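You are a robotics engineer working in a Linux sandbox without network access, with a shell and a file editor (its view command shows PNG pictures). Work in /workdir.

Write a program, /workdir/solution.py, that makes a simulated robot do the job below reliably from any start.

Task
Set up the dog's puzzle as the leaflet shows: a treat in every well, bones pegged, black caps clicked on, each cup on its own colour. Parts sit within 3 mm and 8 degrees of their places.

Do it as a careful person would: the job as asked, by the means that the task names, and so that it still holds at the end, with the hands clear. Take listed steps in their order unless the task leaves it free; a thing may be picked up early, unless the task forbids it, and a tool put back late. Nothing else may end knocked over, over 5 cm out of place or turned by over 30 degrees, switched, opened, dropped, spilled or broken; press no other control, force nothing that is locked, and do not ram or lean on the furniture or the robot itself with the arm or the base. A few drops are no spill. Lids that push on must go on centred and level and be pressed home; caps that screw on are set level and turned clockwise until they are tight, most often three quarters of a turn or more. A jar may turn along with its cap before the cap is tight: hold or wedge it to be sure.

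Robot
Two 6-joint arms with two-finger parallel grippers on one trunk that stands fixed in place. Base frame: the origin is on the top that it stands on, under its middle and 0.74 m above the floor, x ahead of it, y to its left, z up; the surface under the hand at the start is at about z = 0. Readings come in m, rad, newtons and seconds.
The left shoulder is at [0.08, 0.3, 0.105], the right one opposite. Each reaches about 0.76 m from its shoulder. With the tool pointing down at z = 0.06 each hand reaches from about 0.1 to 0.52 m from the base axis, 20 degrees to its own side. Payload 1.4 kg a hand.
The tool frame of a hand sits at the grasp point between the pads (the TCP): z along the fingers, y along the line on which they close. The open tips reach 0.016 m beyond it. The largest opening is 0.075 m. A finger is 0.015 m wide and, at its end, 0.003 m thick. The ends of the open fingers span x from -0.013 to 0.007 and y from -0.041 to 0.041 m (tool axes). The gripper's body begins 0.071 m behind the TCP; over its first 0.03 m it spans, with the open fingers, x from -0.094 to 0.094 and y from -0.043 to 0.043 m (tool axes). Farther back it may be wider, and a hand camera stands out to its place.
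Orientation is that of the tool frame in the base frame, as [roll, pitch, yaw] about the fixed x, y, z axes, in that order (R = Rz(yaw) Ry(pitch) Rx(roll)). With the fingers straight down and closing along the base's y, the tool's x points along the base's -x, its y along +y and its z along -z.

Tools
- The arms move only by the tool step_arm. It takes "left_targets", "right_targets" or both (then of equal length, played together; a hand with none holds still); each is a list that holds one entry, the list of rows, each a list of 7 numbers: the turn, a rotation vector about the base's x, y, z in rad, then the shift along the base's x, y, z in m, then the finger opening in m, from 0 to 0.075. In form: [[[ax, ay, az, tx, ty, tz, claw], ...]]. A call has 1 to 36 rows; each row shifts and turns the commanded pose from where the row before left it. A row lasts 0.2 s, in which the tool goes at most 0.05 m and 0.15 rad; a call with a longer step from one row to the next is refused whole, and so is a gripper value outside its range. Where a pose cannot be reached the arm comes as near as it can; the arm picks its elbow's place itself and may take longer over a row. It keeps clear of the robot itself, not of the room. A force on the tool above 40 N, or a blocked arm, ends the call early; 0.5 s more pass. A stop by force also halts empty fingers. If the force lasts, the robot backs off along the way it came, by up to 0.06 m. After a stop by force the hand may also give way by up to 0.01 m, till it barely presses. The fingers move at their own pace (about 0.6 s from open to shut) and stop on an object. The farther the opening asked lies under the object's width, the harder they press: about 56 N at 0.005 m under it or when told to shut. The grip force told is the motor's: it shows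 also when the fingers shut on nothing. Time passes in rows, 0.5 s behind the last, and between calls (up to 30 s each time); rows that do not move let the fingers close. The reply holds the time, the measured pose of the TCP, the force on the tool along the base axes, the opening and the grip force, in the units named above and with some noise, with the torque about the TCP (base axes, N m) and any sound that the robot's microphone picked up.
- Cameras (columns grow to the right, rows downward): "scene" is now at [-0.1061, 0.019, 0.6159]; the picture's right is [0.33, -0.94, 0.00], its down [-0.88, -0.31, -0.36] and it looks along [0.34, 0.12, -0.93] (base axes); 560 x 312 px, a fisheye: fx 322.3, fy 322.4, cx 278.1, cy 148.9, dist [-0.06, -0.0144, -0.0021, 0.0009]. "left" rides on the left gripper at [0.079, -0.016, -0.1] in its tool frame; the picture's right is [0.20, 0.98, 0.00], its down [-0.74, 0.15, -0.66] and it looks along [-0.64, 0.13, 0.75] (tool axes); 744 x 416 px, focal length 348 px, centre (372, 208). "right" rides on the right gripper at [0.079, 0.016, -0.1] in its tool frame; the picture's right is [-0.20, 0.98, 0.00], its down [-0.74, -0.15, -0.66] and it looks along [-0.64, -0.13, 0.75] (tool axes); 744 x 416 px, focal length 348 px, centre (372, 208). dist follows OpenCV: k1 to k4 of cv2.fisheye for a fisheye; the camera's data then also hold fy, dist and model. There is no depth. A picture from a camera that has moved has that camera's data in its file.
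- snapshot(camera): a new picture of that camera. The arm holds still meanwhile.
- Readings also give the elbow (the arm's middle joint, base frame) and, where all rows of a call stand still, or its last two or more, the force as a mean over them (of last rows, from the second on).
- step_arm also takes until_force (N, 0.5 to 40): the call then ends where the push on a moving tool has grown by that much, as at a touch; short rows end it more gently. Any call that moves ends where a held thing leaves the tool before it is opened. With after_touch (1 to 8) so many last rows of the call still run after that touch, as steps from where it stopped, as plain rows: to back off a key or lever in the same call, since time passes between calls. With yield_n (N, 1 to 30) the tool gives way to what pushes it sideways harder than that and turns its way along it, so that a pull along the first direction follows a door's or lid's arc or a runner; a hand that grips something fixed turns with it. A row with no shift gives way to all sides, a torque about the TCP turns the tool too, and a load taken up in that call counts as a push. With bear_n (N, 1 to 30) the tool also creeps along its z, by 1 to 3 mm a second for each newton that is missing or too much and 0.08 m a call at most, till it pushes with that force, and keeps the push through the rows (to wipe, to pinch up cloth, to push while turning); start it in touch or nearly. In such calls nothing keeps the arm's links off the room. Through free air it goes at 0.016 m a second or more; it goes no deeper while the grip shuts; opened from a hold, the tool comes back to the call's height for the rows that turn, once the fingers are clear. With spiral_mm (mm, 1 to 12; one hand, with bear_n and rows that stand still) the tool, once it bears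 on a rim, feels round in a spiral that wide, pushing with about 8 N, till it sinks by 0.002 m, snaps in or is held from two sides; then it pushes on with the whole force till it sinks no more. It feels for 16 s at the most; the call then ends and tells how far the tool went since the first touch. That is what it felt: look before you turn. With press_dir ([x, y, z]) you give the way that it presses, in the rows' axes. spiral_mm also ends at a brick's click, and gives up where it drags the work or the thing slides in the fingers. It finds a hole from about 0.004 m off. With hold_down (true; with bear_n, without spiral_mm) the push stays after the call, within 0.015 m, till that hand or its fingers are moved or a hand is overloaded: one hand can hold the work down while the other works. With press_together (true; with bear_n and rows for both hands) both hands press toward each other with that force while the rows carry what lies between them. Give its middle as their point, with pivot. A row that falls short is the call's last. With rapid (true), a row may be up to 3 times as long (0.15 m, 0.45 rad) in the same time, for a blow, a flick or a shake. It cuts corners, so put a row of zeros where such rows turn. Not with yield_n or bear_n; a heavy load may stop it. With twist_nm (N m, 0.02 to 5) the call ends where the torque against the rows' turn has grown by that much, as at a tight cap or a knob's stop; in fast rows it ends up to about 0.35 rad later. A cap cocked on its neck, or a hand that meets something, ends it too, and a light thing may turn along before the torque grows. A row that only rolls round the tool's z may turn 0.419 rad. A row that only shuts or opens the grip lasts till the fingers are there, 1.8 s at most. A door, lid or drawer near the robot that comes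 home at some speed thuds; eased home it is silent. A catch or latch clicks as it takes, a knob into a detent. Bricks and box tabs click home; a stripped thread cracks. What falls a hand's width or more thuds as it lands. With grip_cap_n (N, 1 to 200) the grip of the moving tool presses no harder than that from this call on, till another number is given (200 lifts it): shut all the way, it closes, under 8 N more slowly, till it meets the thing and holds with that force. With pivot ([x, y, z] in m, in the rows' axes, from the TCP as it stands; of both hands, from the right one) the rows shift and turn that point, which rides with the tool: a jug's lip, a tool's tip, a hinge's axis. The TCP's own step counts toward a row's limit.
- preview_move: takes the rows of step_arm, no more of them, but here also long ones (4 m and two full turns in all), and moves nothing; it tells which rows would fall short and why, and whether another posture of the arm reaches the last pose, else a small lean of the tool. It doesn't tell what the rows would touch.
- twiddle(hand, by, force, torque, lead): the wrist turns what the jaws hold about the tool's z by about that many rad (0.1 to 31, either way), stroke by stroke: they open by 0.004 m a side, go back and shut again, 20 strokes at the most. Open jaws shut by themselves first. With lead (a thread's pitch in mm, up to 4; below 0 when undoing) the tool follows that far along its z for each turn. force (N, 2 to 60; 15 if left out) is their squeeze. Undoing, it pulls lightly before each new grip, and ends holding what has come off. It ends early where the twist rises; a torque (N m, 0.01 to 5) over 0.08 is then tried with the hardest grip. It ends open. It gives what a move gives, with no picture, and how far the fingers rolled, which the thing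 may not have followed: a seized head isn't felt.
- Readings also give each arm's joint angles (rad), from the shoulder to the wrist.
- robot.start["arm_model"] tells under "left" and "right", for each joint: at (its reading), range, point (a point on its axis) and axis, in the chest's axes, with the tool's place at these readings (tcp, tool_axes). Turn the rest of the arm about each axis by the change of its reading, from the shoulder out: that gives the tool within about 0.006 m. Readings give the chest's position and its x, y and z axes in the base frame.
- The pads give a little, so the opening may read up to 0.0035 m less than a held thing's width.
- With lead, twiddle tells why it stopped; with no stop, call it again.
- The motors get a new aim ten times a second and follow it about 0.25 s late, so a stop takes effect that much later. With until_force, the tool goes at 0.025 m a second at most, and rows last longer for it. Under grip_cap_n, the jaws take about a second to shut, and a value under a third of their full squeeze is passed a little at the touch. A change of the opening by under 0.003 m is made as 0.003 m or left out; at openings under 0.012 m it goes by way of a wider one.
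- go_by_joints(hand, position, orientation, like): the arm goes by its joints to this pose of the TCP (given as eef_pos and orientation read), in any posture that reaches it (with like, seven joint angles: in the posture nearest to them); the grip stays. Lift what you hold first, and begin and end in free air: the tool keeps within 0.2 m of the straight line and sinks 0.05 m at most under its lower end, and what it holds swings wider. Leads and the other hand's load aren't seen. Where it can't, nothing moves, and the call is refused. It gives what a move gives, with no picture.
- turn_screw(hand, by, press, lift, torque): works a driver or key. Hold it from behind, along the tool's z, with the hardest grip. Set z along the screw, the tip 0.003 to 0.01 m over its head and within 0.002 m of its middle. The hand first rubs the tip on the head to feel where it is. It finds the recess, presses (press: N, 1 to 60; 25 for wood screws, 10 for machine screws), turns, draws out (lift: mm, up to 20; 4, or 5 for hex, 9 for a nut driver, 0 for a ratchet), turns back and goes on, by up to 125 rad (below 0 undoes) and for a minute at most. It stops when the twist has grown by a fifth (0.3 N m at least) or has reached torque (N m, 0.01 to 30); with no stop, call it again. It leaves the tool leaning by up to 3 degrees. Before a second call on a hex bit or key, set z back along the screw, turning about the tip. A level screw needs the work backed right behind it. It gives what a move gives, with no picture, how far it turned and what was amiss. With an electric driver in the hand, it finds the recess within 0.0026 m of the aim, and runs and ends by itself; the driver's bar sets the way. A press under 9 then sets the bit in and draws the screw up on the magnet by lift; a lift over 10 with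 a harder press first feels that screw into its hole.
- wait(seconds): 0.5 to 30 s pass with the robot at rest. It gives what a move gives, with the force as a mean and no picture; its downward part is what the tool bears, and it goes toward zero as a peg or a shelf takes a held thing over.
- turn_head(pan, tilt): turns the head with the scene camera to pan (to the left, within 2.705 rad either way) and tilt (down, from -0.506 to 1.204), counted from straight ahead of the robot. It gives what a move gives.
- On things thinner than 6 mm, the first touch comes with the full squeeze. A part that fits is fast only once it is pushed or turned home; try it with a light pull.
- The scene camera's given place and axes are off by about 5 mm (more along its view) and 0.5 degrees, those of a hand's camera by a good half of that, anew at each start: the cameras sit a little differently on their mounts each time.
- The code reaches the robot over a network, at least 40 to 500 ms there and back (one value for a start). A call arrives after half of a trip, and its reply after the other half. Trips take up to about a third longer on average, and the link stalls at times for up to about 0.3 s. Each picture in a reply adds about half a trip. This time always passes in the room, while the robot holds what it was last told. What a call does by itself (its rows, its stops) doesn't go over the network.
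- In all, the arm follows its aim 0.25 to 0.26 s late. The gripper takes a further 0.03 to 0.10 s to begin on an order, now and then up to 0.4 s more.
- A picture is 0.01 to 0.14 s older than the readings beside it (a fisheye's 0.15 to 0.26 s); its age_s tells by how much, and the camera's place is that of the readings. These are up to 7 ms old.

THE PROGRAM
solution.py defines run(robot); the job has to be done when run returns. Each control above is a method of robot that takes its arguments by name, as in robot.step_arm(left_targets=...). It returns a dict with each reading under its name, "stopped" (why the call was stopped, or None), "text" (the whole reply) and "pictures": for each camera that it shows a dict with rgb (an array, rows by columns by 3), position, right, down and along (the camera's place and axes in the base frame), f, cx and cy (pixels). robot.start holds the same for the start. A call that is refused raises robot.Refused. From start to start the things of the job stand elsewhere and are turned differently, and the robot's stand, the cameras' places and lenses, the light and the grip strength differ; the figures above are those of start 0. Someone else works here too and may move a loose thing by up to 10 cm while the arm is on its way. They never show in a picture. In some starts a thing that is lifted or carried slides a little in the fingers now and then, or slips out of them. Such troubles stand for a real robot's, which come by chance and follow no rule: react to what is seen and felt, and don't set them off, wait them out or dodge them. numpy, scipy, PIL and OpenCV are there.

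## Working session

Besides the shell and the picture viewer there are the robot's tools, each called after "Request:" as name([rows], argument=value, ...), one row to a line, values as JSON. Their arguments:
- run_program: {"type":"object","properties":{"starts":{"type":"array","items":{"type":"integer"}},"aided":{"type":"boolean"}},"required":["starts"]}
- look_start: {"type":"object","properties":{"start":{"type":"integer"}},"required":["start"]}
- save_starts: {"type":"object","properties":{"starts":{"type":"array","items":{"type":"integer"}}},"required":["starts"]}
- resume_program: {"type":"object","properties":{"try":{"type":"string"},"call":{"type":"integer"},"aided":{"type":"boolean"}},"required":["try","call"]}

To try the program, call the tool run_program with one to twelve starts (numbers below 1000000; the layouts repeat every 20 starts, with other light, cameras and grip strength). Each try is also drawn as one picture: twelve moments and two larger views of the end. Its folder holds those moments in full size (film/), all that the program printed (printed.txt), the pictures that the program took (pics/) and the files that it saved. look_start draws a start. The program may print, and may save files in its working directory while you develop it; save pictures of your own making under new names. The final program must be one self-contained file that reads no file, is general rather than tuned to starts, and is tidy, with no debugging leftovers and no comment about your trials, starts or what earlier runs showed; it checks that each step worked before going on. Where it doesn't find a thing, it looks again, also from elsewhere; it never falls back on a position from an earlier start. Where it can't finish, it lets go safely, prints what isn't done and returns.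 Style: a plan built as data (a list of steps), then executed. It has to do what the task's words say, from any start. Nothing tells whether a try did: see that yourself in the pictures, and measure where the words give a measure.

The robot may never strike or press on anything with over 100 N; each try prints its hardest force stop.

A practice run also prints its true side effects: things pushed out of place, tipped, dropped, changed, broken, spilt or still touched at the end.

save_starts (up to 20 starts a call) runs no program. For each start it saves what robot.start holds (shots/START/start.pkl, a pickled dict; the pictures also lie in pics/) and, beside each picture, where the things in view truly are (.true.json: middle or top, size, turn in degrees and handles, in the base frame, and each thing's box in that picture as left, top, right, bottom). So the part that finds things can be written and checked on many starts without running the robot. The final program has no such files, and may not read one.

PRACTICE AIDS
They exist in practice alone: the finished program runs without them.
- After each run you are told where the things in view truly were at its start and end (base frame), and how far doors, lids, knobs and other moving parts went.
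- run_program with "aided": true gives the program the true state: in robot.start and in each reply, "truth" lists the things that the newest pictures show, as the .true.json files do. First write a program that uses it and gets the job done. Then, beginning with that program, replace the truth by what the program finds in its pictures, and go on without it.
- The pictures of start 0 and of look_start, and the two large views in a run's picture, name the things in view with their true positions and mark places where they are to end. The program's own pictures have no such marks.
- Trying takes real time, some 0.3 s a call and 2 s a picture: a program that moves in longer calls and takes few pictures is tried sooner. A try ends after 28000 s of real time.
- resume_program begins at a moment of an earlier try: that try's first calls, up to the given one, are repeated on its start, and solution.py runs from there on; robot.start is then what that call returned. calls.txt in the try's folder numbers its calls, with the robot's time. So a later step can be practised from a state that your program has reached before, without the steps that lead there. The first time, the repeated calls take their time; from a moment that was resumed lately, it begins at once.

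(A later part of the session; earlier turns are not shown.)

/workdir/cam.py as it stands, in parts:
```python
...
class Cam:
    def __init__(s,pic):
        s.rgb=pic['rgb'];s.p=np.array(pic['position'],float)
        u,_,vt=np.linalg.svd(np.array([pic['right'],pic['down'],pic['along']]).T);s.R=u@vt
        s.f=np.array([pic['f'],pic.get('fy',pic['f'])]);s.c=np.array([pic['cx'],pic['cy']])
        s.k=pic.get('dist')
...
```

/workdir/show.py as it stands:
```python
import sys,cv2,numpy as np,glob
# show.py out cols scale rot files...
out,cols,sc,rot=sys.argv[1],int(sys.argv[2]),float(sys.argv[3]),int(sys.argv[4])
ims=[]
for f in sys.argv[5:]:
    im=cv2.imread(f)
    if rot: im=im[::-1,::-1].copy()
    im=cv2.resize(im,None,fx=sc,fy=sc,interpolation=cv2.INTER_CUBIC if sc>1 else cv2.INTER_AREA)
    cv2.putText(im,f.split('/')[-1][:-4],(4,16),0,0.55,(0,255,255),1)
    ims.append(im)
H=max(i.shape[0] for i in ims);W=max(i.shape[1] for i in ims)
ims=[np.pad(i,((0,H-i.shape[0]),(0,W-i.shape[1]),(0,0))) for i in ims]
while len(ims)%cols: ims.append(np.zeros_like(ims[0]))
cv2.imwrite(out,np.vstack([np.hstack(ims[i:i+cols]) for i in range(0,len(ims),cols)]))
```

```bash
cd /workdir; mkdir -p src; cat > src/a_geometry.py <<'E'
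"""Sets up the dog's puzzle in the leaflet's order: treats, bones, caps, pegs, cups.

The head camera tells roughly where things are. The hand cameras then fit each thing's outline,
and every look at the board also calibrates that arm. Lengths are in m, angles in rad, and a
pose is a pair (position, rotation matrix) in the base frame.
"""
from dataclasses import dataclass, field
from itertools import product

import cv2
import numpy as np
from scipy.spatial.transform import Rotation

# ---------------------------------------------------------------------------------- geometry

X, Y, Z = np.eye(3)


def turn(vector):
    return Rotation.from_rotvec(vector).as_matrix()


def turn_of(matrix):
    return Rotation.from_matrix(matrix).as_rotvec()


def about_x(a):
    c, s = np.cos(a), np.sin(a)
    return np.array([[1, 0, 0], [0, c, -s], [0, s, c]])


def about_y(a):
    c, s = np.cos(a), np.sin(a)
    return np.array([[c, 0, s], [0, 1, 0], [-s, 0, c]])


def about_z(a):
    c, s = np.cos(a), np.sin(a)
    return np.array([[c, -s, 0], [s, c, 0], [0, 0, 1]])


def norm(v):
    return np.linalg.norm(v, axis=-1)


def unit(v):
    return v / (norm(v)[..., None] + 1e-12)


def wrap(a):
    return (a + np.pi) % (2 * np.pi) - np.pi


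def heading(v):
    return np.arctan2(v[1], v[0])


def level(a):
    """Level unit vectors with the headings a."""
    return np.stack([np.cos(a), np.sin(a), np.zeros_like(a)], -1)


def angle_between(a, b):
    return np.arccos(np.clip(unit(a) @ unit(b), -1, 1))


def swing(a, b):
    """The least rotation that takes direction a to direction b."""
    axis = np.cross(a, b)
    return turn((unit(axis) if norm(axis) > 1e-9 else X) * angle_between(a, b))


def chain(a, b):
    return a[0] + a[1] @ b[0], a[1] @ b[1]


def inverse(a):
    return -a[1].T @ a[0], a[1].T


def carry(pose, points):
    return np.asarray(points) @ pose[1].T + pose[0]


def shifted(pose, by):
    return pose[0] + by, pose[1]


def nudged(pose, step):
    return pose[0] + step[:3], turn(step[3:]) @ pose[1]


def difference(a, b):
    return np.concatenate([a[0] - b[0], turn_of(a[1] @ b[1].T)])


def tool_axes(yaw, lean=0.0):
    """Fingers down, the camera facing along yaw; a lean points the fingers the way it faces."""
    return about_z(yaw) @ about_y(np.pi - lean)


# -------------------------------------------------------------------------------- kinematics

SIDE = {"left": 1.0, "right": -1.0}
UPPER_ARM, FOREARM, ELBOW_BEND, WRIST = 0.264, np.hypot(0.245, 0.06), np.arctan2(0.06, 0.245), 0.074
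WRIST_TO_TCP = np.array([0.044, 0.0, 0.1663])
JOINT_LOW = np.array([-2.583, -1.536, ELBOW_BEND + 0.15, -1.536, 0.035, -2.059])
JOINT_HIGH = np.array([3.019, 2.059, 3.054, 1.536, 3.107, 2.059])
FULL_GAP = 0.075
TIP = 0.0165


def arm_base(hand):
    return np.array([0.06, 0.3 * SIDE[hand], 0.105])


def links(hand, q):
    """The tool's pose, and a point on and the direction of each joint's axis."""
    s = SIDE[hand]
    base = arm_base(hand)
    r1 = about_z(-s * q[0])
    shoulder = base + 0.02 * r1[:, 0]
    elbow = shoulder + UPPER_ARM * (r1 @ about_y(q[1]))[:, 2]
    r3 = r1 @ about_y(q[1] + q[2] - np.pi / 2)
    wrist = elbow + r3 @ [0.245, 0.0, 0.06]
    r4 = r3 @ about_y(q[3])
    palm = wrist + WRIST * r4[:, 0]
    axes = r4 @ about_z(s * (q[4] - np.pi / 2)) @ about_x(-s * q[5]) @ about_y(np.pi / 2)
    points = np.array([base, shoulder, elbow, wrist, palm, palm])
    directions = np.array([-s * Z, r1[:, 1], r1[:, 1], r1[:, 1], s * r4[:, 2], -s * axes[:, 2]])
    return (palm + axes @ WRIST_TO_TCP, axes), points, directions


def forward(hand, q):
    return links(hand, q)[0]


def solve_joints(hand, pose):
    """The joint angles for a tool pose, elbow up; None where the arm is too short."""
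    s = SIDE[hand]
    palm = pose[0] - pose[1] @ WRIST_TO_TCP - arm_base(hand)
    bearing = heading(palm)
    axes = about_z(-bearing) @ pose[1]
    pitch, side = np.arctan2(-axes[2, 2], axes[0, 2]), np.arcsin(np.clip(axes[1, 2], -1, 1))
    out = np.hypot(palm[0], palm[1]) - 0.02 - WRIST * np.cos(pitch)
    up = palm[2] + WRIST * np.sin(pitch)
    cosine = (out**2 + up**2 - UPPER_ARM**2 - FOREARM**2) / (2 * UPPER_ARM * FOREARM)
    if abs(cosine) >= 1:
        return None
    fold = np.arccos(cosine)
    q2 = np.arctan2(out, up) - np.arctan2(FOREARM * np.sin(fold), UPPER_ARM + FOREARM * cosine)
    q3 = fold + ELBOW_BEND
    roll = (about_y(pitch) @ about_z(side)).T @ axes[:, 1]
    return np.array([-s * bearing, q2, q3, pitch - q2 - q3 + np.pi / 2, np.pi / 2 + s * side,
                     -s * np.arctan2(roll[2], roll[1])])


def jacobian(hand, q, point=np.zeros(3)):
    """Shift of a point of the tool and turn of the tool, per joint."""
    pose, points, directions = links(hand, q)
    return np.vstack([np.cross(directions, carry(pose, point) - points).T, directions.T])


def gravity_torques(hand, q):
    pose, points, directions = links(hand, q)
    masses = [((points[1] + points[2]) / 2, 1.2, 2), ((points[2] + points[3]) / 2, 1.0, 3),
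              (points[4], 0.7, 4), (points[4] + pose[1] @ [0.01, 0.0, 0.07], 0.6, 6)]
    torques = np.zeros(6)
    for centre, kg, n in masses:
        lever = centre - points[:n]
        torques[:n] += 9.81 * kg * (lever[:, 0] * directions[:n, 1] - lever[:, 1] * directions[:n, 0])
    return torques


E
cat > src/b_vision.py <<'E'
# ------------------------------------------------------------------------ pictures and colours

# name: (middle hue, hue half-width, saturation range, brightness range)
COLOURS = {
    "blue": (211, 18, (0.22, 1.1), (0.10, 1.1)),
    "green": (128, 28, (0.28, 1.1), (0.08, 1.1)),
    "red": (1, 15, (0.33, 1.1), (0.12, 1.1)),
    "yellow": (50, 9, (0.36, 1.1), (0.12, 1.1)),
    "purple": (272, 26, (0.22, 1.1), (0.10, 1.1)),
    "orange": (24, 9, (0.62, 1.1), (0.15, 1.1)),
    "tan": (38, 9, (0.30, 0.90), (0.12, 1.1)),
    "marrow": (6, 18, (0.30, 1.1), (0.08, 0.70)),
    "white": (0, 999, (-1, 0.22), (0.42, 1.1)),
    "black": (0, 999, (-1, 0.30), (-1, 0.36)),
    "grey": (0, 999, (-1, 0.28), (-1, 0.52)),
    "dark": (0, 999, (-1, 1.1), (-1, 0.42)),
    "any": (0, 999, (-1, 1.1), (-1, 1.1)),
}
COLOUR_INDEX = {name: i for i, name in enumerate(COLOURS)}
COLOUR_TABLE = np.array([[h, w, *s, *v] for h, w, s, v in COLOURS.values()], np.float32)


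def to_hsv(rgb):
    return cv2.cvtColor(np.float32(rgb).reshape(1, -1, 3) / 255, cv2.COLOR_RGB2HSV).reshape(rgb.shape)


def likeness(hsv, colour):
    """How well colours match a named colour (or an array of colour numbers), from 0 to 1."""
    row = COLOUR_TABLE[COLOUR_INDEX[colour] if isinstance(colour, str) else colour]
    hue, width, s_low, s_high, v_low, v_high = np.moveaxis(row, -1, 0)
    h, s, v = np.moveaxis(hsv, -1, 0)
    inside = np.minimum.reduce([(width - np.abs((h - hue + 180) % 360 - 180)) / 6, (s - s_low) / 0.1,
                                (s_high - s) / 0.1, (v - v_low) / 0.1, (v_high - v) / 0.1])
    return np.clip(inside + 0.5, 0, 1)


def sample(image, pixels):
    flat = np.float32(pixels).reshape(-1, pixels.shape[-2], 2)
    values = cv2.remap(image, flat, None, cv2.INTER_LINEAR, borderMode=cv2.BORDER_REPLICATE)
    return values.reshape(pixels.shape[:-1] + image.shape[2:])


class View:
    """A picture, the pose of its camera, and a mask of the pixels that the robot hides."""

    def __init__(self, picture, pose=None):
        self.rgb = cv2.GaussianBlur(np.float32(picture["rgb"]), (0, 0), 0.6)
        self.hsv = to_hsv(self.rgb)
        axes = np.array([picture["right"], picture["down"], picture["along"]]).T
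        self.pose = pose or (np.array(picture["position"]), turn(turn_of(axes)))
        self.focal = np.array([picture["f"], picture.get("fy", picture["f"])])
        self.centre = np.array([picture["cx"], picture["cy"]]) - 0.5
        self.fisheye = [*picture["dist"][::-1], 1.0] if "dist" in picture else None
        self.hidden = np.zeros(self.rgb.shape[:2], np.uint8)

    def project(self, points):
        local = (np.asarray(points) - self.pose[0]) @ self.pose[1]
        if self.fisheye is None:
            scale = 1 / np.maximum(local[..., 2], 0.005)
        else:
            radius = norm(local[..., :2]) + 1e-9
            angle = np.minimum(np.arctan2(radius, local[..., 2]), 1.5)
            scale = angle * np.polyval(self.fisheye, angle**2) / radius
        return local[..., :2] * scale[..., None] * self.focal + self.centre

    def on_plane(self, pixels, height):
        """Where the rays through pixels meet a level plane."""
        flat = (np.asarray(pixels, float) - self.centre) / self.focal
        if self.fisheye is not None:
            angle = radius = norm(flat) + 1e-9
            for _ in range(8):
                angle = radius / np.polyval(self.fisheye, angle**2)
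            flat = flat * (np.tan(angle) / radius)[..., None]
        rays = np.concatenate([flat, np.ones_like(flat[..., :1])], -1) @ self.pose[1].T
        return self.pose[0] + rays * (height - self.pose[0][2]) / np.minimum(rays[..., 2:], -0.05)

    def hide(self, points, margin=0):
        """Masks the hull of the points."""
        hull = cv2.convexHull(np.int32(np.clip(self.project(points), -5000, 5000).round()))
        cv2.fillConvexPoly(self.hidden, hull, 1)
        if margin:
            cv2.polylines(self.hidden, [hull], True, 1, 2 * margin)

    def shows(self, pixels, border=4):
        size = np.array(self.hidden.shape[::-1])
        column, row = np.moveaxis(np.clip(pixels.round(), 0, size - 1).astype(int), -1, 0)
        return ((pixels >= border) & (pixels < size - border)).all(-1) & (self.hidden[row, column] == 0)


# ------------------------------------------------------------------------------ outline fitting

def edge(points, tangents, outward, inner, outer="any"):
    """Outline samples: point, tangent, outward direction, and the colours inside and outside."""
    columns = np.broadcast_arrays(points, tangents, outward)
    colours = np.tile([COLOUR_INDEX[inner], COLOUR_INDEX[outer]], (len(points), 1))
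    return np.hstack([*columns, colours])


def line(a, b, outward, count, inner, outer="any"):
    a, b = np.array(a, float), np.array(b, float)
    points = a + np.outer((np.arange(count) + 0.5) / count, b - a)
    return edge(points, unit(b - a), np.array(outward, float), inner, outer)


def circle(centre, radius, count, inner, outer="any"):
    outward = level((np.arange(count) + 0.5) * 2 * np.pi / count)
    return edge(np.array(centre) + radius * outward, np.cross(Z, outward), outward, inner, outer)


def behind_column(points, eye, foot, radius, height):
    """Which points an upright cylinder hides from the eye."""
    rays = eye - points
    offset = points[:, :2] - foot[:2]
    a, b = (rays[:, :2] ** 2).sum(1) + 1e-12, (rays[:, :2] * offset).sum(1)
    root = b**2 - a * ((offset**2).sum(1) - radius**2)
    half = np.sqrt(np.maximum(root, 0))
    enter, leave = np.maximum((-b - half) / a, 0), (-b + half) / a
    return ((root > 0) & (leave > 0) & (points[:, 2] + enter * rays[:, 2] < foot[2] + height)
            & (points[:, 2] + leave * rays[:, 2] > foot[2]))


def cast(view, outline, pose):
    """The samples of an outline that a view shows: points, pixels, outward normals, colours."""
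    samples = outline(carry(inverse(pose), view.pose[0]))
    points = carry(pose, samples[:, :3])
    pixels = view.project(points)
    along, out = (view.project(points + 1e-4 * samples[:, i:i + 3] @ pose[1].T) - pixels for i in (3, 6))
    normals = unit(along[:, ::-1] * [1, -1])
    normals *= np.where((normals * out).sum(1) < 0, -1, 1)[:, None]
    seen = view.shows(pixels)
    return points[seen], pixels[seen], normals[seen], samples[seen, 9:].astype(int)


def edge_strength(before, after, inside, outside, colours):
    """Colour step between two sides of an edge, and how well the sides have the right colours."""
    inner, outer = colours[:, :1], colours[:, 1:]
    beyond = np.where(outer == COLOUR_INDEX["any"], 1 - 0.6 * likeness(outside, inner), likeness(outside, outer))
    return norm(after - before), likeness(inside, inner) * beyond


def find_edges(view, pixels, normals, colours, reach):
    """How far along its normal each sample's edge lies, and how clear it is (0 to 1)."""
    offsets = np.arange(-reach - 3.5, reach + 3.6, 0.5)
    rgb = sample(view.rgb, pixels[:, None] + normals[:, None] * offsets[:, None])
    hsv = to_hsv(rgb)
    step, match = edge_strength(rgb[:, 3:-7], rgb[:, 7:-3], hsv[:, :-10], hsv[:, 10:], colours)
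    offsets = offsets[5:-5]
    peak = np.zeros(step.shape, bool)
    peak[:, 1:-1] = (step[:, 1:-1] >= step[:, :-2]) & (step[:, 1:-1] > step[:, 2:])
    clear = peak * match * step**2 / (step**2 + 14.0**2)
    best = np.clip((clear * step**0.3 * np.exp(-0.5 * (offsets / reach) ** 2)).argmax(1), 2, len(offsets) - 3)
    rows = np.arange(len(best))
    a, b, c = (step[rows, best + i] for i in (-2, 0, 2))
    fine = np.clip((a - c) / (2 * np.minimum(a - 2 * b + c, -1e-6)), -1, 1)
    return offsets[best] + fine, clear[rows, best]


@dataclass
class Fit:
    pose: tuple
    score: float = 0.0
    count: int = 0
    information: np.ndarray = None


def spread(*sigmas):
    """The information matrix of independent errors."""
    return np.diag(1 / np.array(sigmas, float) ** 2)


def fit_outline(views, outline, pose, information, reaches, prior=None):
    """Moves a pose till the outline lies on the edges in the views, held loosely to a prior."""
    prior = prior or pose
    fit = Fit(pose)
    for reach in reaches:
        rows, offsets, clear = [], [], []
        for view in views:
            points, pixels, normals, colours = cast(view, outline, pose)
            if len(points):
                offset, clarity = find_edges(view, pixels, normals, colours, reach)
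                slope = np.stack([((view.project(points + 1e-5 * a) - pixels) * normals).sum(1) / 1e-5
                                  for a in (X, Y, Z)], 1)
                rows.append(np.hstack([slope, np.cross(points - pose[0], slope)]))
                offsets.append(offset)
                clear.append(clarity)
        if sum(map(len, rows)) < 10:
            return Fit(pose)
        rows, offsets, clear = np.vstack(rows), np.concatenate(offsets), np.concatenate(clear)
        step = np.zeros(6)
        for width in (reach / 2, reach / 3, reach / 4):
            weights = clear / (1 + ((offsets - rows @ step) / width) ** 2) / max(1.0, reach / 3) ** 2
            seen = (rows.T * weights) @ rows
            step = np.linalg.solve(seen + information,
                                   (rows.T * weights) @ offsets - information @ difference(pose, prior))
        pose = nudged(pose, step)
        agree = clear * np.exp(-0.5 * ((offsets - rows @ step) / 0.8) ** 2)
        fit = Fit(pose, agree.mean(), len(agree), seen)
    return fit


def search_shifts(view, outline, pose, span, stride=2.0):
    """Scores the outline at shifts within span pixels; gives the shifts and their scores."""
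    _, pixels, normals, colours = cast(view, outline, pose)
    steps = np.arange(-span, span + 0.1, stride)
    shifts = np.stack(np.meshgrid(steps, steps), -1).reshape(-1, 2)
    if len(pixels) < 10:
        return shifts, np.zeros(len(shifts))
    thin = slice(None, None, 1 + len(pixels) // 160)
    pixels, normals, colours = pixels[thin, None] + shifts, normals[thin, None], colours[thin]
    before, after = (sample(view.rgb, pixels + side * normals) for side in (-2.5, 2.5))
    step, match = edge_strength(before, after, to_hsv(before), to_hsv(after), colours)
    seen = view.shows(pixels)
    return shifts, (seen * match * step**2 / (step**2 + 25.0**2)).sum(0) / (0.7 * seen.sum(0) + 0.3 * len(seen))


# ------------------------------------------------------------------------- the board and the hand

MAT_TOP, BOARD_TOP = 0.009, 0.039
BOARD_HALF = np.array([0.09, 0.14])
RINGS = [np.array([-0.052, y, 0.0]) for y in (0.102, 0.034, -0.034, -0.102)]
POSTS = [np.array([0.052, y, 0.0]) for y in (0.068, -0.068)]
BONE_WELLS = [post + Y * side for post in POSTS for side in (0.036, -0.036)]
PEG_HOLES = [post - X * 0.032 for post in POSTS]
RING_RADIUS, COLLAR_RADIUS, COLLAR_BORE, COLLAR_HEIGHT = 0.026, 0.0175, 0.01315, 0.0074
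WELL_RADIUS, HOLE_RADIUS, CHAMFER = 0.01258, 0.00435, 0.00125
POST_RADIUS, POST_HEIGHT = 0.0051, 0.036
CUP_COLOURS = ("purple", "yellow", "red", "green")


def board_outline(ring_colours, columns=()):
    """The board's edges, but for those behind the columns (foot, radius, height) standing on it."""
    def outline(eye):
        parts = []
        for ring, colour in zip(RINGS, ring_colours):
            rim = circle(ring + Z * 0.0001, RING_RADIUS, 48, colour, "blue")
            parts.append(rim[~behind_column(rim[:, :3], eye, ring, COLLAR_RADIUS + 0.001, COLLAR_HEIGHT + 0.001)])
        for centre, radius, count in [(c, WELL_RADIUS, 32) for c in BONE_WELLS] + [(c, HOLE_RADIUS, 16) for c in PEG_HOLES]:
            rim = circle(centre, radius, count, "dark", "blue")
            rays = eye - rim[:, :3]
            near = (rays * rim[:, 6:9]).sum(1) > rays[:, 2]
            rim[:, :3] += CHAMFER * np.where(near[:, None], rim[:, 6:9], -Z)
            parts.append(rim)
        for post in POSTS:
            for side in (-1, 1):
                out = level(heading(eye - post) + side * np.arccos(min(POST_RADIUS / norm((eye - post)[:2]), 1)))
                foot = post + POST_RADIUS * out
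                parts.append(line(foot + Z * 0.002, foot + Z * (POST_HEIGHT - 0.003), out, 14, "white"))
        corners = [np.append(BOARD_HALF * signs, 0) for signs in ((1, 1), (-1, 1), (-1, -1), (1, -1))]
        for a, b in zip(corners, corners[1:] + corners[:1]):
            parts.append(line(a, b, np.cross(b - a, Z), 40, "blue"))
        samples = np.vstack(parts)
        for column in columns:
            samples = samples[~behind_column(samples[:, :3], eye, *column)]
        return samples
    return outline


# Corners of a finger in the tool frame; y counts outward from its pad.
PAD_TIP_NEAR, PAD_TIP_FAR = np.array([0.0052, 0.0005, TIP]), np.array([-0.0079, 0.0005, TIP])
PAD_ROOT_NEAR, PAD_ROOT_FAR = np.array([0.0052, 0.0005, -0.0395]), np.array([-0.0478, 0.0005, -0.0395])
BACK_TIP, BACK_KINK = np.array([0.0052, 0.0033, TIP]), np.array([0.0067, 0.0073, -0.0129])
BACK_ROOT, BACK_HEEL = np.array([0.0067, 0.0225, -0.0495]), np.array([0.0067, 0.026, -0.07])
CAMERA_MOUNT = {"left": (np.array([0.079, -0.016, -0.1]), turn([-0.5996, -0.488, 1.3036])),
                "right": (np.array([0.079, 0.016, -0.1]), turn([-0.5147, -0.6322, 1.6899]))}


def on_finger(points, side, gap):
    return (np.array(points) + Y * gap / 2) * [1, side, 1]


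def finger_outline(gap):
    def outline(eye):
        parts = []
        for side in (1, -1):
            edges = [(BACK_TIP, BACK_KINK, Y, 12), (BACK_KINK, BACK_ROOT, Y, 20), (PAD_TIP_NEAR, BACK_TIP, Z, 3)]
            if side * eye[1] < gap / 2 - 0.002:
                edges += [(PAD_TIP_FAR, PAD_ROOT_FAR, -X, 24), (PAD_TIP_FAR, PAD_TIP_NEAR, Z, 6)]
            else:
                edges += [(PAD_TIP_NEAR, PAD_ROOT_NEAR, -Y, 24)]
            for a, b, outward, count in edges:
                trim = unit(b - a) * 0.001 + (b - a) * 0.05
                a, b = on_finger([a + trim, b - trim - (b - a) * 0.08 * (count > 12)], side, gap)
                parts.append(line(a, b, outward * [1, side, 1], count, "grey"))
        return np.vstack(parts)
    return outline


def hide_fingers(view, pose, gap):
    far_kink = BACK_KINK * [0, 1, 1] - X * 0.025
    end = [PAD_TIP_NEAR, PAD_TIP_FAR, BACK_TIP, BACK_KINK, far_kink, PAD_ROOT_NEAR, PAD_ROOT_FAR]
    root = [BACK_KINK, far_kink, BACK_ROOT, BACK_HEEL, PAD_ROOT_FAR, PAD_ROOT_NEAR - Z * 0.04]
    for side, piece in product((1, -1), (end, root)):
        view.hide(carry(pose, on_finger(piece, side, gap)), margin=2)
    view.hide(carry(pose, list(product((0.007, -0.06), (-0.06, 0.06), (-0.06, -0.09)))), margin=2)


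E
cat > src/c_arm.py <<'E'
# ----------------------------------------------------------------------------------- the arms

class Trouble(Exception):
    """A step went wrong in a way that another look and another try may mend."""


class Calibration:
    """Where an arm's tool truly is, from its readings.

    The unknowns are the joints' zero errors, their sag under gravity, their slack, the hand
    camera's mount, and how far the board lies from where it is taken to be.
    """
    ZERO, SAG, SLACK, MOUNT, STAND = slice(0, 6), slice(6, 12), slice(12, 18), slice(18, 24), slice(24, 27)
    USUAL = np.concatenate([np.zeros(6), [0, 0.0012, 0.003, 0.008, 0.012, 0],
                            [0.004, 0.0012, 0.0008, 0.0007, 0.0022, 0.0007], np.zeros(9)])
    PRIOR = spread(*[0.03] * 6, 1e-5, 0.001, 0.003, 0.008, 0.015, 0.005, *[0.0007] * 6,
                   *[0.003] * 3, *[0.005] * 3, 0.008, 0.008, 0.0008)
    SCATTER = spread(*[0.0004] * 3, *[0.0015] * 3)

    def __init__(self, hand):
        self.hand = hand
        self.values = self.USUAL.copy()
        self.sightings = []
        self.mount_seen = []

    @property
    def mount(self):
        return nudged(CAMERA_MOUNT[self.hand], self.values[self.MOUNT])

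    def joint_errors(self, q, slack):
        v = self.values
        return v[self.ZERO] + v[self.SAG] * gravity_torques(self.hand, q) + v[self.SLACK] * slack

    def tool(self, q, slack):
        return shifted(forward(self.hand, q + self.joint_errors(q, slack)), self.values[self.STAND])

    def joints(self, pose, slack=0.0):
        """The readings at which the tool truly has this pose."""
        q = solve_joints(self.hand, shifted(pose, -self.values[self.STAND]))
        return None if q is None else q - self.joint_errors(q, slack)

    def update(self):
        """Fits the unknowns to all sightings: (joint readings, slack, the camera's true pose)."""
        for _ in range(3):
            lhs, rhs = self.PRIOR.copy(), self.PRIOR @ (self.USUAL - self.values)
            for mount, information in self.mount_seen:
                lhs[self.MOUNT, self.MOUNT] += information
                rhs[self.MOUNT] += information @ difference(mount, self.mount)
            for q, slack, camera in self.sightings:
                tool = self.tool(q, slack)
                miss = difference(camera, chain(tool, self.mount))
                by_joint = jacobian(self.hand, q, self.mount[0])
                rows = np.hstack([by_joint, by_joint * gravity_torques(self.hand, q), by_joint * slack,
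                                  np.kron(np.eye(2), tool[1]), np.eye(6, 3)])
                weight = self.SCATTER / (1 + miss @ self.SCATTER @ miss / 40) ** (len(self.sightings) > 5)
                lhs += rows.T @ weight @ rows
                rhs += rows.T @ weight @ miss
            self.values = self.values + np.linalg.solve(lhs, rhs)


class Arm:
    """Moves one arm to true poses. Friction leaves each joint behind its aim, so the aim leads."""
    LIMIT_MARGIN = 0.04

    def __init__(self, robot, hand):
        self.robot, self.hand = robot, hand
        self.calibration = Calibration(hand)
        self.lead = np.array([[-0.009, -0.017, -0.010, -0.010, -0.010, -0.011],
                              [0.009, 0.013, 0.019, 0.010, 0.010, 0.011]])
        self.lead[:, 2] = -0.019, 0.010
        self.slack = np.zeros(6)
        self.opening = FULL_GAP
        self.q = None
        self.read(robot.start)
        self.aim = self.q.copy()

    def read(self, reply):
        axes = Rotation.from_euler("xyz", reply[f"{self.hand}_orientation"]).as_matrix()
        q = solve_joints(self.hand, (np.array(reply[f"{self.hand}_eef_pos"]), axes))
        self.q = np.delete(reply[f"{self.hand}_joint angles"], 2) if q is None else q
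        self.gap = reply[f"{self.hand}_finger_gap"]
        self.force = np.array(reply[f"{self.hand}_force"])
        self.reply = reply

    @property
    def pose(self):
        return self.calibration.tool(self.q, self.slack)

    def joints(self, pose, spare=0.0):
        """The readings for a true pose, or None where it is out of reach."""
        q = self.calibration.joints(pose)
        margin = self.LIMIT_MARGIN + spare
        return q if q is not None and (q > JOINT_LOW + margin).all() and (q < JOINT_HIGH - margin).all() else None

    def take_up_slack(self, change):
        self.slack = np.clip(self.slack - change / Calibration.USUAL[Calibration.SLACK], -1, 1)

    def send(self, aims, rest=2, **options):
        """Plays joint aims, one a row, and then rests for some rows."""
        poses = [forward(self.hand, q) for q in [self.aim, *aims]]
        rows = []
        for a, b in zip(poses, poses[1:]):
            step = difference(b, a)
            pieces = int(np.ceil(max(norm(step[:3]) / 0.048, norm(step[3:]) / 0.145, 1e-9)))
            rows += [[*step[3:] / pieces, *step[:3] / pieces, self.opening]] * pieces
        rows += [[0.0] * 6 + [self.opening]] * rest
        for first in range(0, len(rows), 36):
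            call = [[float(v) for v in row] for row in rows[first:first + 36]]
            self.read(self.robot.step_arm(**{f"{self.hand}_targets": [call]}, **options))
            if self.reply["stopped"] or "out of reach" in self.reply["text"]:
                self.aim = self.q.copy()
                raise Trouble(f"the {self.hand} arm stopped: {self.reply['stopped'] or 'out of reach'}")
        self.aim = np.array(aims[-1]) if len(aims) else self.aim

    def follow(self, path, rest=2):
        """Goes through joint readings, one a row."""
        start, aim, at, aims = self.q, self.aim, self.q, []
        sense, travel = np.zeros(6), np.zeros(6)
        for q in path:
            moves = np.abs(q - at) > 0.0008
            new_sense = np.where(moves, np.sign(q - at), sense)
            travel = np.where(new_sense == sense, travel, 0) + moves * np.abs(q - at)
            sense = new_sense
            lead = np.where(sense > 0, self.lead[1], self.lead[0])
            if not aims:
                aims.append(np.where(moves, at + 0.8 * lead, aim))
            aim = np.where(moves, q + lead, aim)
            self.take_up_slack(moves * (q - at))
            at = np.where(moves, q, at)
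            aims.append(aim)
        self.send(aims, rest)
        went = (travel > 0.0008) & ((np.abs(self.q - start) > 0.002) | (travel > 0.02))
        for j in np.flatnonzero(went):
            side = int(sense[j] > 0)
            lead = np.clip((self.aim[j] - self.q[j]) * sense[j], 0.0, 0.028) * sense[j]
            self.lead[side, j] += 0.6 * (lead - self.lead[side, j])

    def sweep(self, stops, rest=2):
        """Goes by its joints through the stops, easing in and out."""
        stops = np.array([self.q, *stops])
        lengths = [max(norm(difference(forward(self.hand, a), forward(self.hand, b))[:3]) / 0.035,
                       np.abs(a - b).max() / 0.11, 1e-3) for a, b in zip(stops, stops[1:])]
        marks = np.concatenate([[0], np.cumsum(lengths)])
        count = int(np.ceil(marks[-1])) + 2
        pace = np.minimum(np.minimum(np.arange(count) + 0.7, np.arange(count)[::-1] + 0.4), 2)
        at = np.cumsum(pace) / pace.sum() * marks[-1]
        self.follow(np.stack([np.interp(at, marks, stops[:, j]) for j in range(6)], 1), rest)

    def slide(self, pose, pace=0.008, rest=2):
        """Goes in a straight line to a true pose, at pace metres a row."""
        start = self.pose
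        step = difference(pose, start)
        count = int(np.ceil(max(norm(step[:3]) / pace, norm(step[3:]) / 0.08, 1e-9)))
        path, at, slack = [], self.q, self.slack
        for part in np.arange(1, count + 1) / count:
            between = nudged(start, step * part)
            q = self.calibration.joints(between, slack)
            if q is None or (q < JOINT_LOW + 0.02).any() or (q > JOINT_HIGH - 0.02).any():
                raise Trouble(f"a pose is out of the {self.hand} arm's reach")
            new_slack = np.where(np.abs(q - at) > 0.0008, -np.sign(q - at), slack)
            at = q - self.calibration.values[Calibration.SLACK] * (new_slack - slack)
            slack = new_slack
            path.append(at)
        self.follow(path, rest)

    def set_fingers(self, opening, rest=2, **options):
        self.opening = float(np.clip(opening, 0, FULL_GAP))
        self.send([], rest, **options)

    def look(self):
        picture = self.robot.snapshot(camera=self.hand)["pictures"][self.hand]
        view = View(picture, chain(self.pose, self.calibration.mount))
        hide_fingers(view, self.pose, self.gap)
        return view


E
cat > build.sh <<'E'
#!/bin/bash
cd /workdir; cat src/[a-z]_*.py > core.py
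E
chmod +x build.sh; ./build.sh
cat > harness.py <<'E'
"""Development only: logs every call and reply."""
import pickle,zlib,numpy as np,cv2,traceback,sys
def pack(r):
    r=dict(r);r['pictures']={c:{**p,'rgb':cv2.imencode('.png',p['rgb'],[cv2.IMWRITE_PNG_COMPRESSION,1])[1]} for c,p in r.get('pictures',{}).items()};return r
def unpack(r):
    r=dict(r);r['pictures']={c:{**p,'rgb':cv2.imdecode(p['rgb'],1)} for c,p in r.get('pictures',{}).items()};return r
class Spy:
    def __init__(s,robot):
        s.r=robot;s.start=robot.start;s.Refused=robot.Refused;s.f=open('log.pkl','wb');s.n=0;s.note('start',{},pack(robot.start));s.truth=robot.start.get('truth')
    def note(s,*a): pickle.dump(a,s.f);s.f.flush()
    def __getattr__(s,name):
        def call(**k):
            r=getattr(s.r,name)(**k);s.n+=1;s.note(name,k,pack(r))
            if r.get('truth'): s.truth=r['truth']
            return r
        return call
def load(run):
    f=open(f'/workdir/runs/{run}/log.pkl','rb');out=[]
    while True:
        try: out.append(pickle.load(f))
        except EOFError: return out
E
cat > solution.py <<'E'
import sys;sys.path.insert(0,'/workdir')
from core import *
from harness import Spy
np.set_printoptions(precision=2,suppress=True,linewidth=160)
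def run(robot):
    robot=Spy(robot)
    arms={h:Arm(robot,h) for h in SIDE}
    robot.turn_head(pan=0,tilt=1.05)
    for bearing in (0,1.5):
        for h,a in arms.items():
            b=bearing*SIDE[h];p=arm_base(h)*[1,1,0]+level(b)*0.22+Z*0.21
            a.sweep([a.joints((p,tool_axes(b,0.3)))])
        robot.snapshot(camera='scene')
E
cp solution.py x_survey.py; df -h /workdir | tail -1
```

```text
/dev/vda        252G  2.1G   80G   3% /
```

Request:
run_program(starts=[6,13,15,14], aided=true)

```text
start 6: the program ran to its end; ended at 19 s after 7 calls; force stops 0; side effects: none; picture: runs/006_start6/film.png
truly, at the start (base frame, m): marrow treat middle [0.239, 0.615, 0.018], turned -90.0 degrees; marrow treat middle [0.231, 0.448, 0.018], turned -90.0 degrees; marrow treat middle [0.383, 0.681, 0.011], turned -173.0 degrees; marrow treat middle [0.446, 0.679, 0.011], turned 0.0 degrees; marrow treat middle [0.319, 0.515, 0.018], turned 156.0 degrees; marrow treat middle [0.293, 0.444, 0.018], turned -90.0 degrees; green puzzle cup middle [0.442, 0.422, 0.03], turned 113.0 degrees; red puzzle cup middle [0.41, 0.552, 0.03], turned 158.0 degrees; yellow puzzle cup middle [0.455, 0.283, 0.03], turned 52.0 degrees; purple puzzle cup middle [0.487, 0.585, 0.03], turned -114.0 degrees; bone paddle middle [0.392, 0.034, 0.021], turned 4.0 degrees; lock peg middle [0.437, 0.139, 0.028], turned 174.0 degrees; bone paddle middle [0.344, -0.089, 0.021], turned 80.0 degrees; lock peg middle [0.284, 0.08, 0.028], turned 65.0 degrees; black post cap middle [0.118, 0.104, 0.009], turned 102.0 degrees; black post cap middle [0.087, 0.046, 0.009], turned -178.0 degrees
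truly, at the end (base frame, m): marrow treat middle [0.239, 0.615, 0.018], turned -90.0 degrees; marrow treat middle [0.231, 0.448, 0.018], turned -90.0 degrees; marrow treat middle [0.383, 0.681, 0.011], turned -173.0 degrees; marrow treat middle [0.446, 0.679, 0.011], turned 0.0 degrees; marrow treat middle [0.319, 0.515, 0.018], turned 156.0 degrees; marrow treat middle [0.293, 0.444, 0.018], turned -90.0 degrees; green puzzle cup middle [0.442, 0.422, 0.03], turned 113.0 degrees; red puzzle cup middle [0.41, 0.552, 0.03], turned 158.0 degrees; yellow puzzle cup middle [0.455, 0.283, 0.03], turned 52.0 degrees; purple puzzle cup middle [0.487, 0.585, 0.03], turned -114.0 degrees; bone paddle middle [0.392, 0.034, 0.021], turned 4.0 degrees; lock peg middle [0.437, 0.139, 0.028], turned 174.0 degrees; bone paddle middle [0.344, -0.089, 0.021], turned 80.0 degrees; lock peg middle [0.284, 0.08, 0.028], turned 65.0 degrees; black post cap middle [0.118, 0.104, 0.009], turned 102.0 degrees; black post cap middle [0.087, 0.046, 0.009], turned -178.0 degrees

start 13: the program ran to its end; ended at 18 s after 7 calls; force stops 0; side effects: none; picture: runs/006_start13/film.png
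truly, at the start (base frame, m): marrow treat middle [0.183, 0.131, 0.011], turned -2.0 degrees; marrow treat middle [0.16, -0.114, 0.018], turned 168.0 degrees; marrow treat middle [0.218, 0.066, 0.018], turned 42.0 degrees; marrow treat middle [0.077, -0.124, 0.009], turned 88.0 degrees; marrow treat middle [0.467, -0.035, 0.011], turned 89.0 degrees; marrow treat middle [0.3, -0.055, 0.018], turned -75.0 degrees; marrow treat middle [0.248, -0.075, 0.018], turned -33.0 degrees; marrow treat middle [0.35, -0.056, 0.018], turned -148.0 degrees; green puzzle cup middle [0.421, -0.165, 0.03], turned 113.0 degrees; red puzzle cup middle [0.448, 0.077, 0.03], turned -26.0 degrees; yellow puzzle cup middle [0.398, -0.335, 0.03], turned 49.0 degrees; purple puzzle cup middle [0.349, 0.079, 0.03], turned 13.0 degrees; bone paddle middle [0.436, -0.621, 0.021], turned -86.0 degrees; lock peg middle [0.389, -0.273, 0.028], turned 166.0 degrees; bone paddle middle [0.32, -0.53, 0.021], turned -90.0 degrees; lock peg middle [0.253, -0.572, 0.028], turned -115.0 degrees
truly, at the end (base frame, m): marrow treat middle [0.183, 0.131, 0.011], turned -2.0 degrees; marrow treat middle [0.16, -0.114, 0.018], turned 168.0 degrees; marrow treat middle [0.218, 0.066, 0.018], turned 42.0 degrees; marrow treat middle [0.077, -0.124, 0.009], turned 88.0 degrees; marrow treat middle [0.467, -0.035, 0.011], turned 89.0 degrees; marrow treat middle [0.3, -0.055, 0.018], turned -75.0 degrees; marrow treat middle [0.248, -0.075, 0.018], turned -33.0 degrees; marrow treat middle [0.35, -0.056, 0.018], turned -148.0 degrees; green puzzle cup middle [0.421, -0.165, 0.03], turned 113.0 degrees; red puzzle cup middle [0.448, 0.077, 0.03], turned -26.0 degrees; yellow puzzle cup middle [0.398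, -0.335, 0.03], turned 49.0 degrees; purple puzzle cup middle [0.349, 0.079, 0.03], turned 13.0 degrees; bone paddle middle [0.436, -0.621, 0.021], turned -86.0 degrees; lock peg middle [0.389, -0.273, 0.028], turned 166.0 degrees; bone paddle middle [0.32, -0.53, 0.021], turned -90.0 degrees; lock peg middle [0.253, -0.572, 0.028], turned -115.0 degrees

start 15: the program ran to its end; ended at 19 s after 7 calls; force stops 0; side effects: none; picture: runs/006_start15/film.png
truly, at the start (base frame, m): marrow treat middle [0.209, 0.1, 0.018], turned 8.0 degrees; marrow treat middle [0.114, -0.132, 0.011], turned -91.0 degrees; marrow treat middle [0.026, -0.113, 0.009], turned -7.0 degrees; marrow treat middle [0.19, 0.008, 0.018], turned -103.0 degrees; marrow treat middle [0.294, 0.098, 0.018], turned -89.0 degrees; marrow treat middle [0.275, -0.027, 0.018], turned -57.0 degrees; marrow treat middle [0.352, 0.126, 0.011], turned -3.0 degrees; marrow treat middle [0.246, 0.084, 0.018], turned 180.0 degrees; green puzzle cup middle [0.35, -0.067, 0.03], turned -46.0 degrees; red puzzle cup middle [0.325, 0.032, 0.03], turned 97.0 degrees; yellow puzzle cup middle [0.425, -0.283, 0.03], turned -38.0 degrees; purple puzzle cup middle [0.398, 0.054, 0.03], turned -45.0 degrees; bone paddle middle [0.435, -0.619, 0.021], turned 170.0 degrees; lock peg middle [0.37, -0.452, 0.028], turned 27.0 degrees; bone paddle middle [0.268, -0.626, 0.021], turned 92.0 degrees; lock peg middle [0.342, -0.583, 0.028], turned 58.0 degrees
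truly, at the end (base frame, m): marrow treat middle [0.209, 0.1, 0.018], turned 8.0 degrees; marrow treat middle [0.114, -0.132, 0.011], turned -91.0 degrees; marrow treat middle [0.026, -0.113, 0.009], turned -7.0 degrees; marrow treat middle [0.19, 0.008, 0.018], turned -103.0 degrees; marrow treat middle [0.294, 0.098, 0.018], turned -89.0 degrees; marrow treat middle [0.275, -0.027, 0.018], turned -57.0 degrees; marrow treat middle [0.352, 0.126, 0.011], turned -3.0 degrees; marrow treat middle [0.246, 0.084, 0.018], turned 180.0 degrees; green puzzle cup middle [0.35, -0.067, 0.03], turned -46.0 degrees; red puzzle cup middle [0.325, 0.032, 0.03], turned 97.0 degrees; yellow puzzle cup middle [0.425, -0.283, 0.03], turned -38.0 degrees; purple puzzle cup middle [0.398, 0.054, 0.03], turned -45.0 degrees; bone paddle middle [0.435, -0.619, 0.021], turned 170.0 degrees; lock peg middle [0.37, -0.452, 0.028], turned 27.0 degrees; bone paddle middle [0.268, -0.626, 0.021], turned 92.0 degrees; lock peg middle [0.342, -0.583, 0.028], turned 58.0 degrees

start 14: the program ran to its end; ended at 16 s after 7 calls; force stops 0; side effects: none; picture: runs/006_start14/film.png
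truly, at the start (base frame, m): marrow treat middle [0.114, 0.222, 0.011], turned 97.0 degrees; marrow treat middle [0.217, 0.193, 0.018], turned 155.0 degrees; marrow treat middle [0.132, 0.162, 0.018], turned -12.0 degrees; marrow treat middle [0.433, 0.398, 0.018], turned -143.0 degrees; marrow treat middle [0.383, 0.277, 0.018], turned 24.0 degrees; marrow treat middle [0.269, 0.275, 0.018], turned -52.0 degrees; green puzzle cup middle [0.409, 0.161, 0.03], turned -64.0 degrees; red puzzle cup middle [0.325, 0.31, 0.03], turned -90.0 degrees; yellow puzzle cup middle [0.428, -0.056, 0.03], turned 12.0 degrees; purple puzzle cup middle [0.305, 0.375, 0.03], turned 161.0 degrees; bone paddle middle [0.424, -0.215, 0.021], turned -81.0 degrees; lock peg middle [0.427, 0.039, 0.028], turned 71.0 degrees; bone paddle middle [0.293, -0.332, 0.021], turned 61.0 degrees; lock peg middle [0.356, -0.23, 0.028], turned 172.0 degrees; black post cap middle [0.056, -0.156, 0.009], turned -141.0 degrees; black post cap middle [0.191, -0.339, 0.018], turned 89.0 degrees
truly, at the end (base frame, m): marrow treat middle [0.114, 0.222, 0.011], turned 97.0 degrees; marrow treat middle [0.217, 0.193, 0.018], turned 155.0 degrees; marrow treat middle [0.198, 0.408, 0.018], turned 93.0 degrees; marrow treat middle [0.132, 0.162, 0.018], turned -12.0 degrees; marrow treat middle [0.433, 0.398, 0.018], turned -143.0 degrees; marrow treat middle [0.383, 0.277, 0.018], turned 24.0 degrees; marrow treat middle [0.269, 0.275, 0.018], turned -52.0 degrees; marrow treat middle [0.238, 0.431, 0.011], turned 5.0 degrees; green puzzle cup middle [0.409, 0.161, 0.03], turned -64.0 degrees; red puzzle cup middle [0.325, 0.31, 0.03], turned -90.0 degrees; yellow puzzle cup middle [0.428, -0.056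, 0.03], turned 12.0 degrees; purple puzzle cup middle [0.305, 0.375, 0.03], turned 161.0 degrees; bone paddle middle [0.424, -0.215, 0.021], turned -81.0 degrees; lock peg middle [0.427, 0.039, 0.028], turned 71.0 degrees; bone paddle middle [0.293, -0.332, 0.021], turned 61.0 degrees; lock peg middle [0.356, -0.23, 0.028], turned 172.0 degrees
```

```bash
cd /workdir; python3 show.py v/a.png 2 1.7 0 $(for s in 6 13 15 14; do ls runs/006_start$s/pics/*scene.png | tail -1; done)
```

```text
(no output)
```

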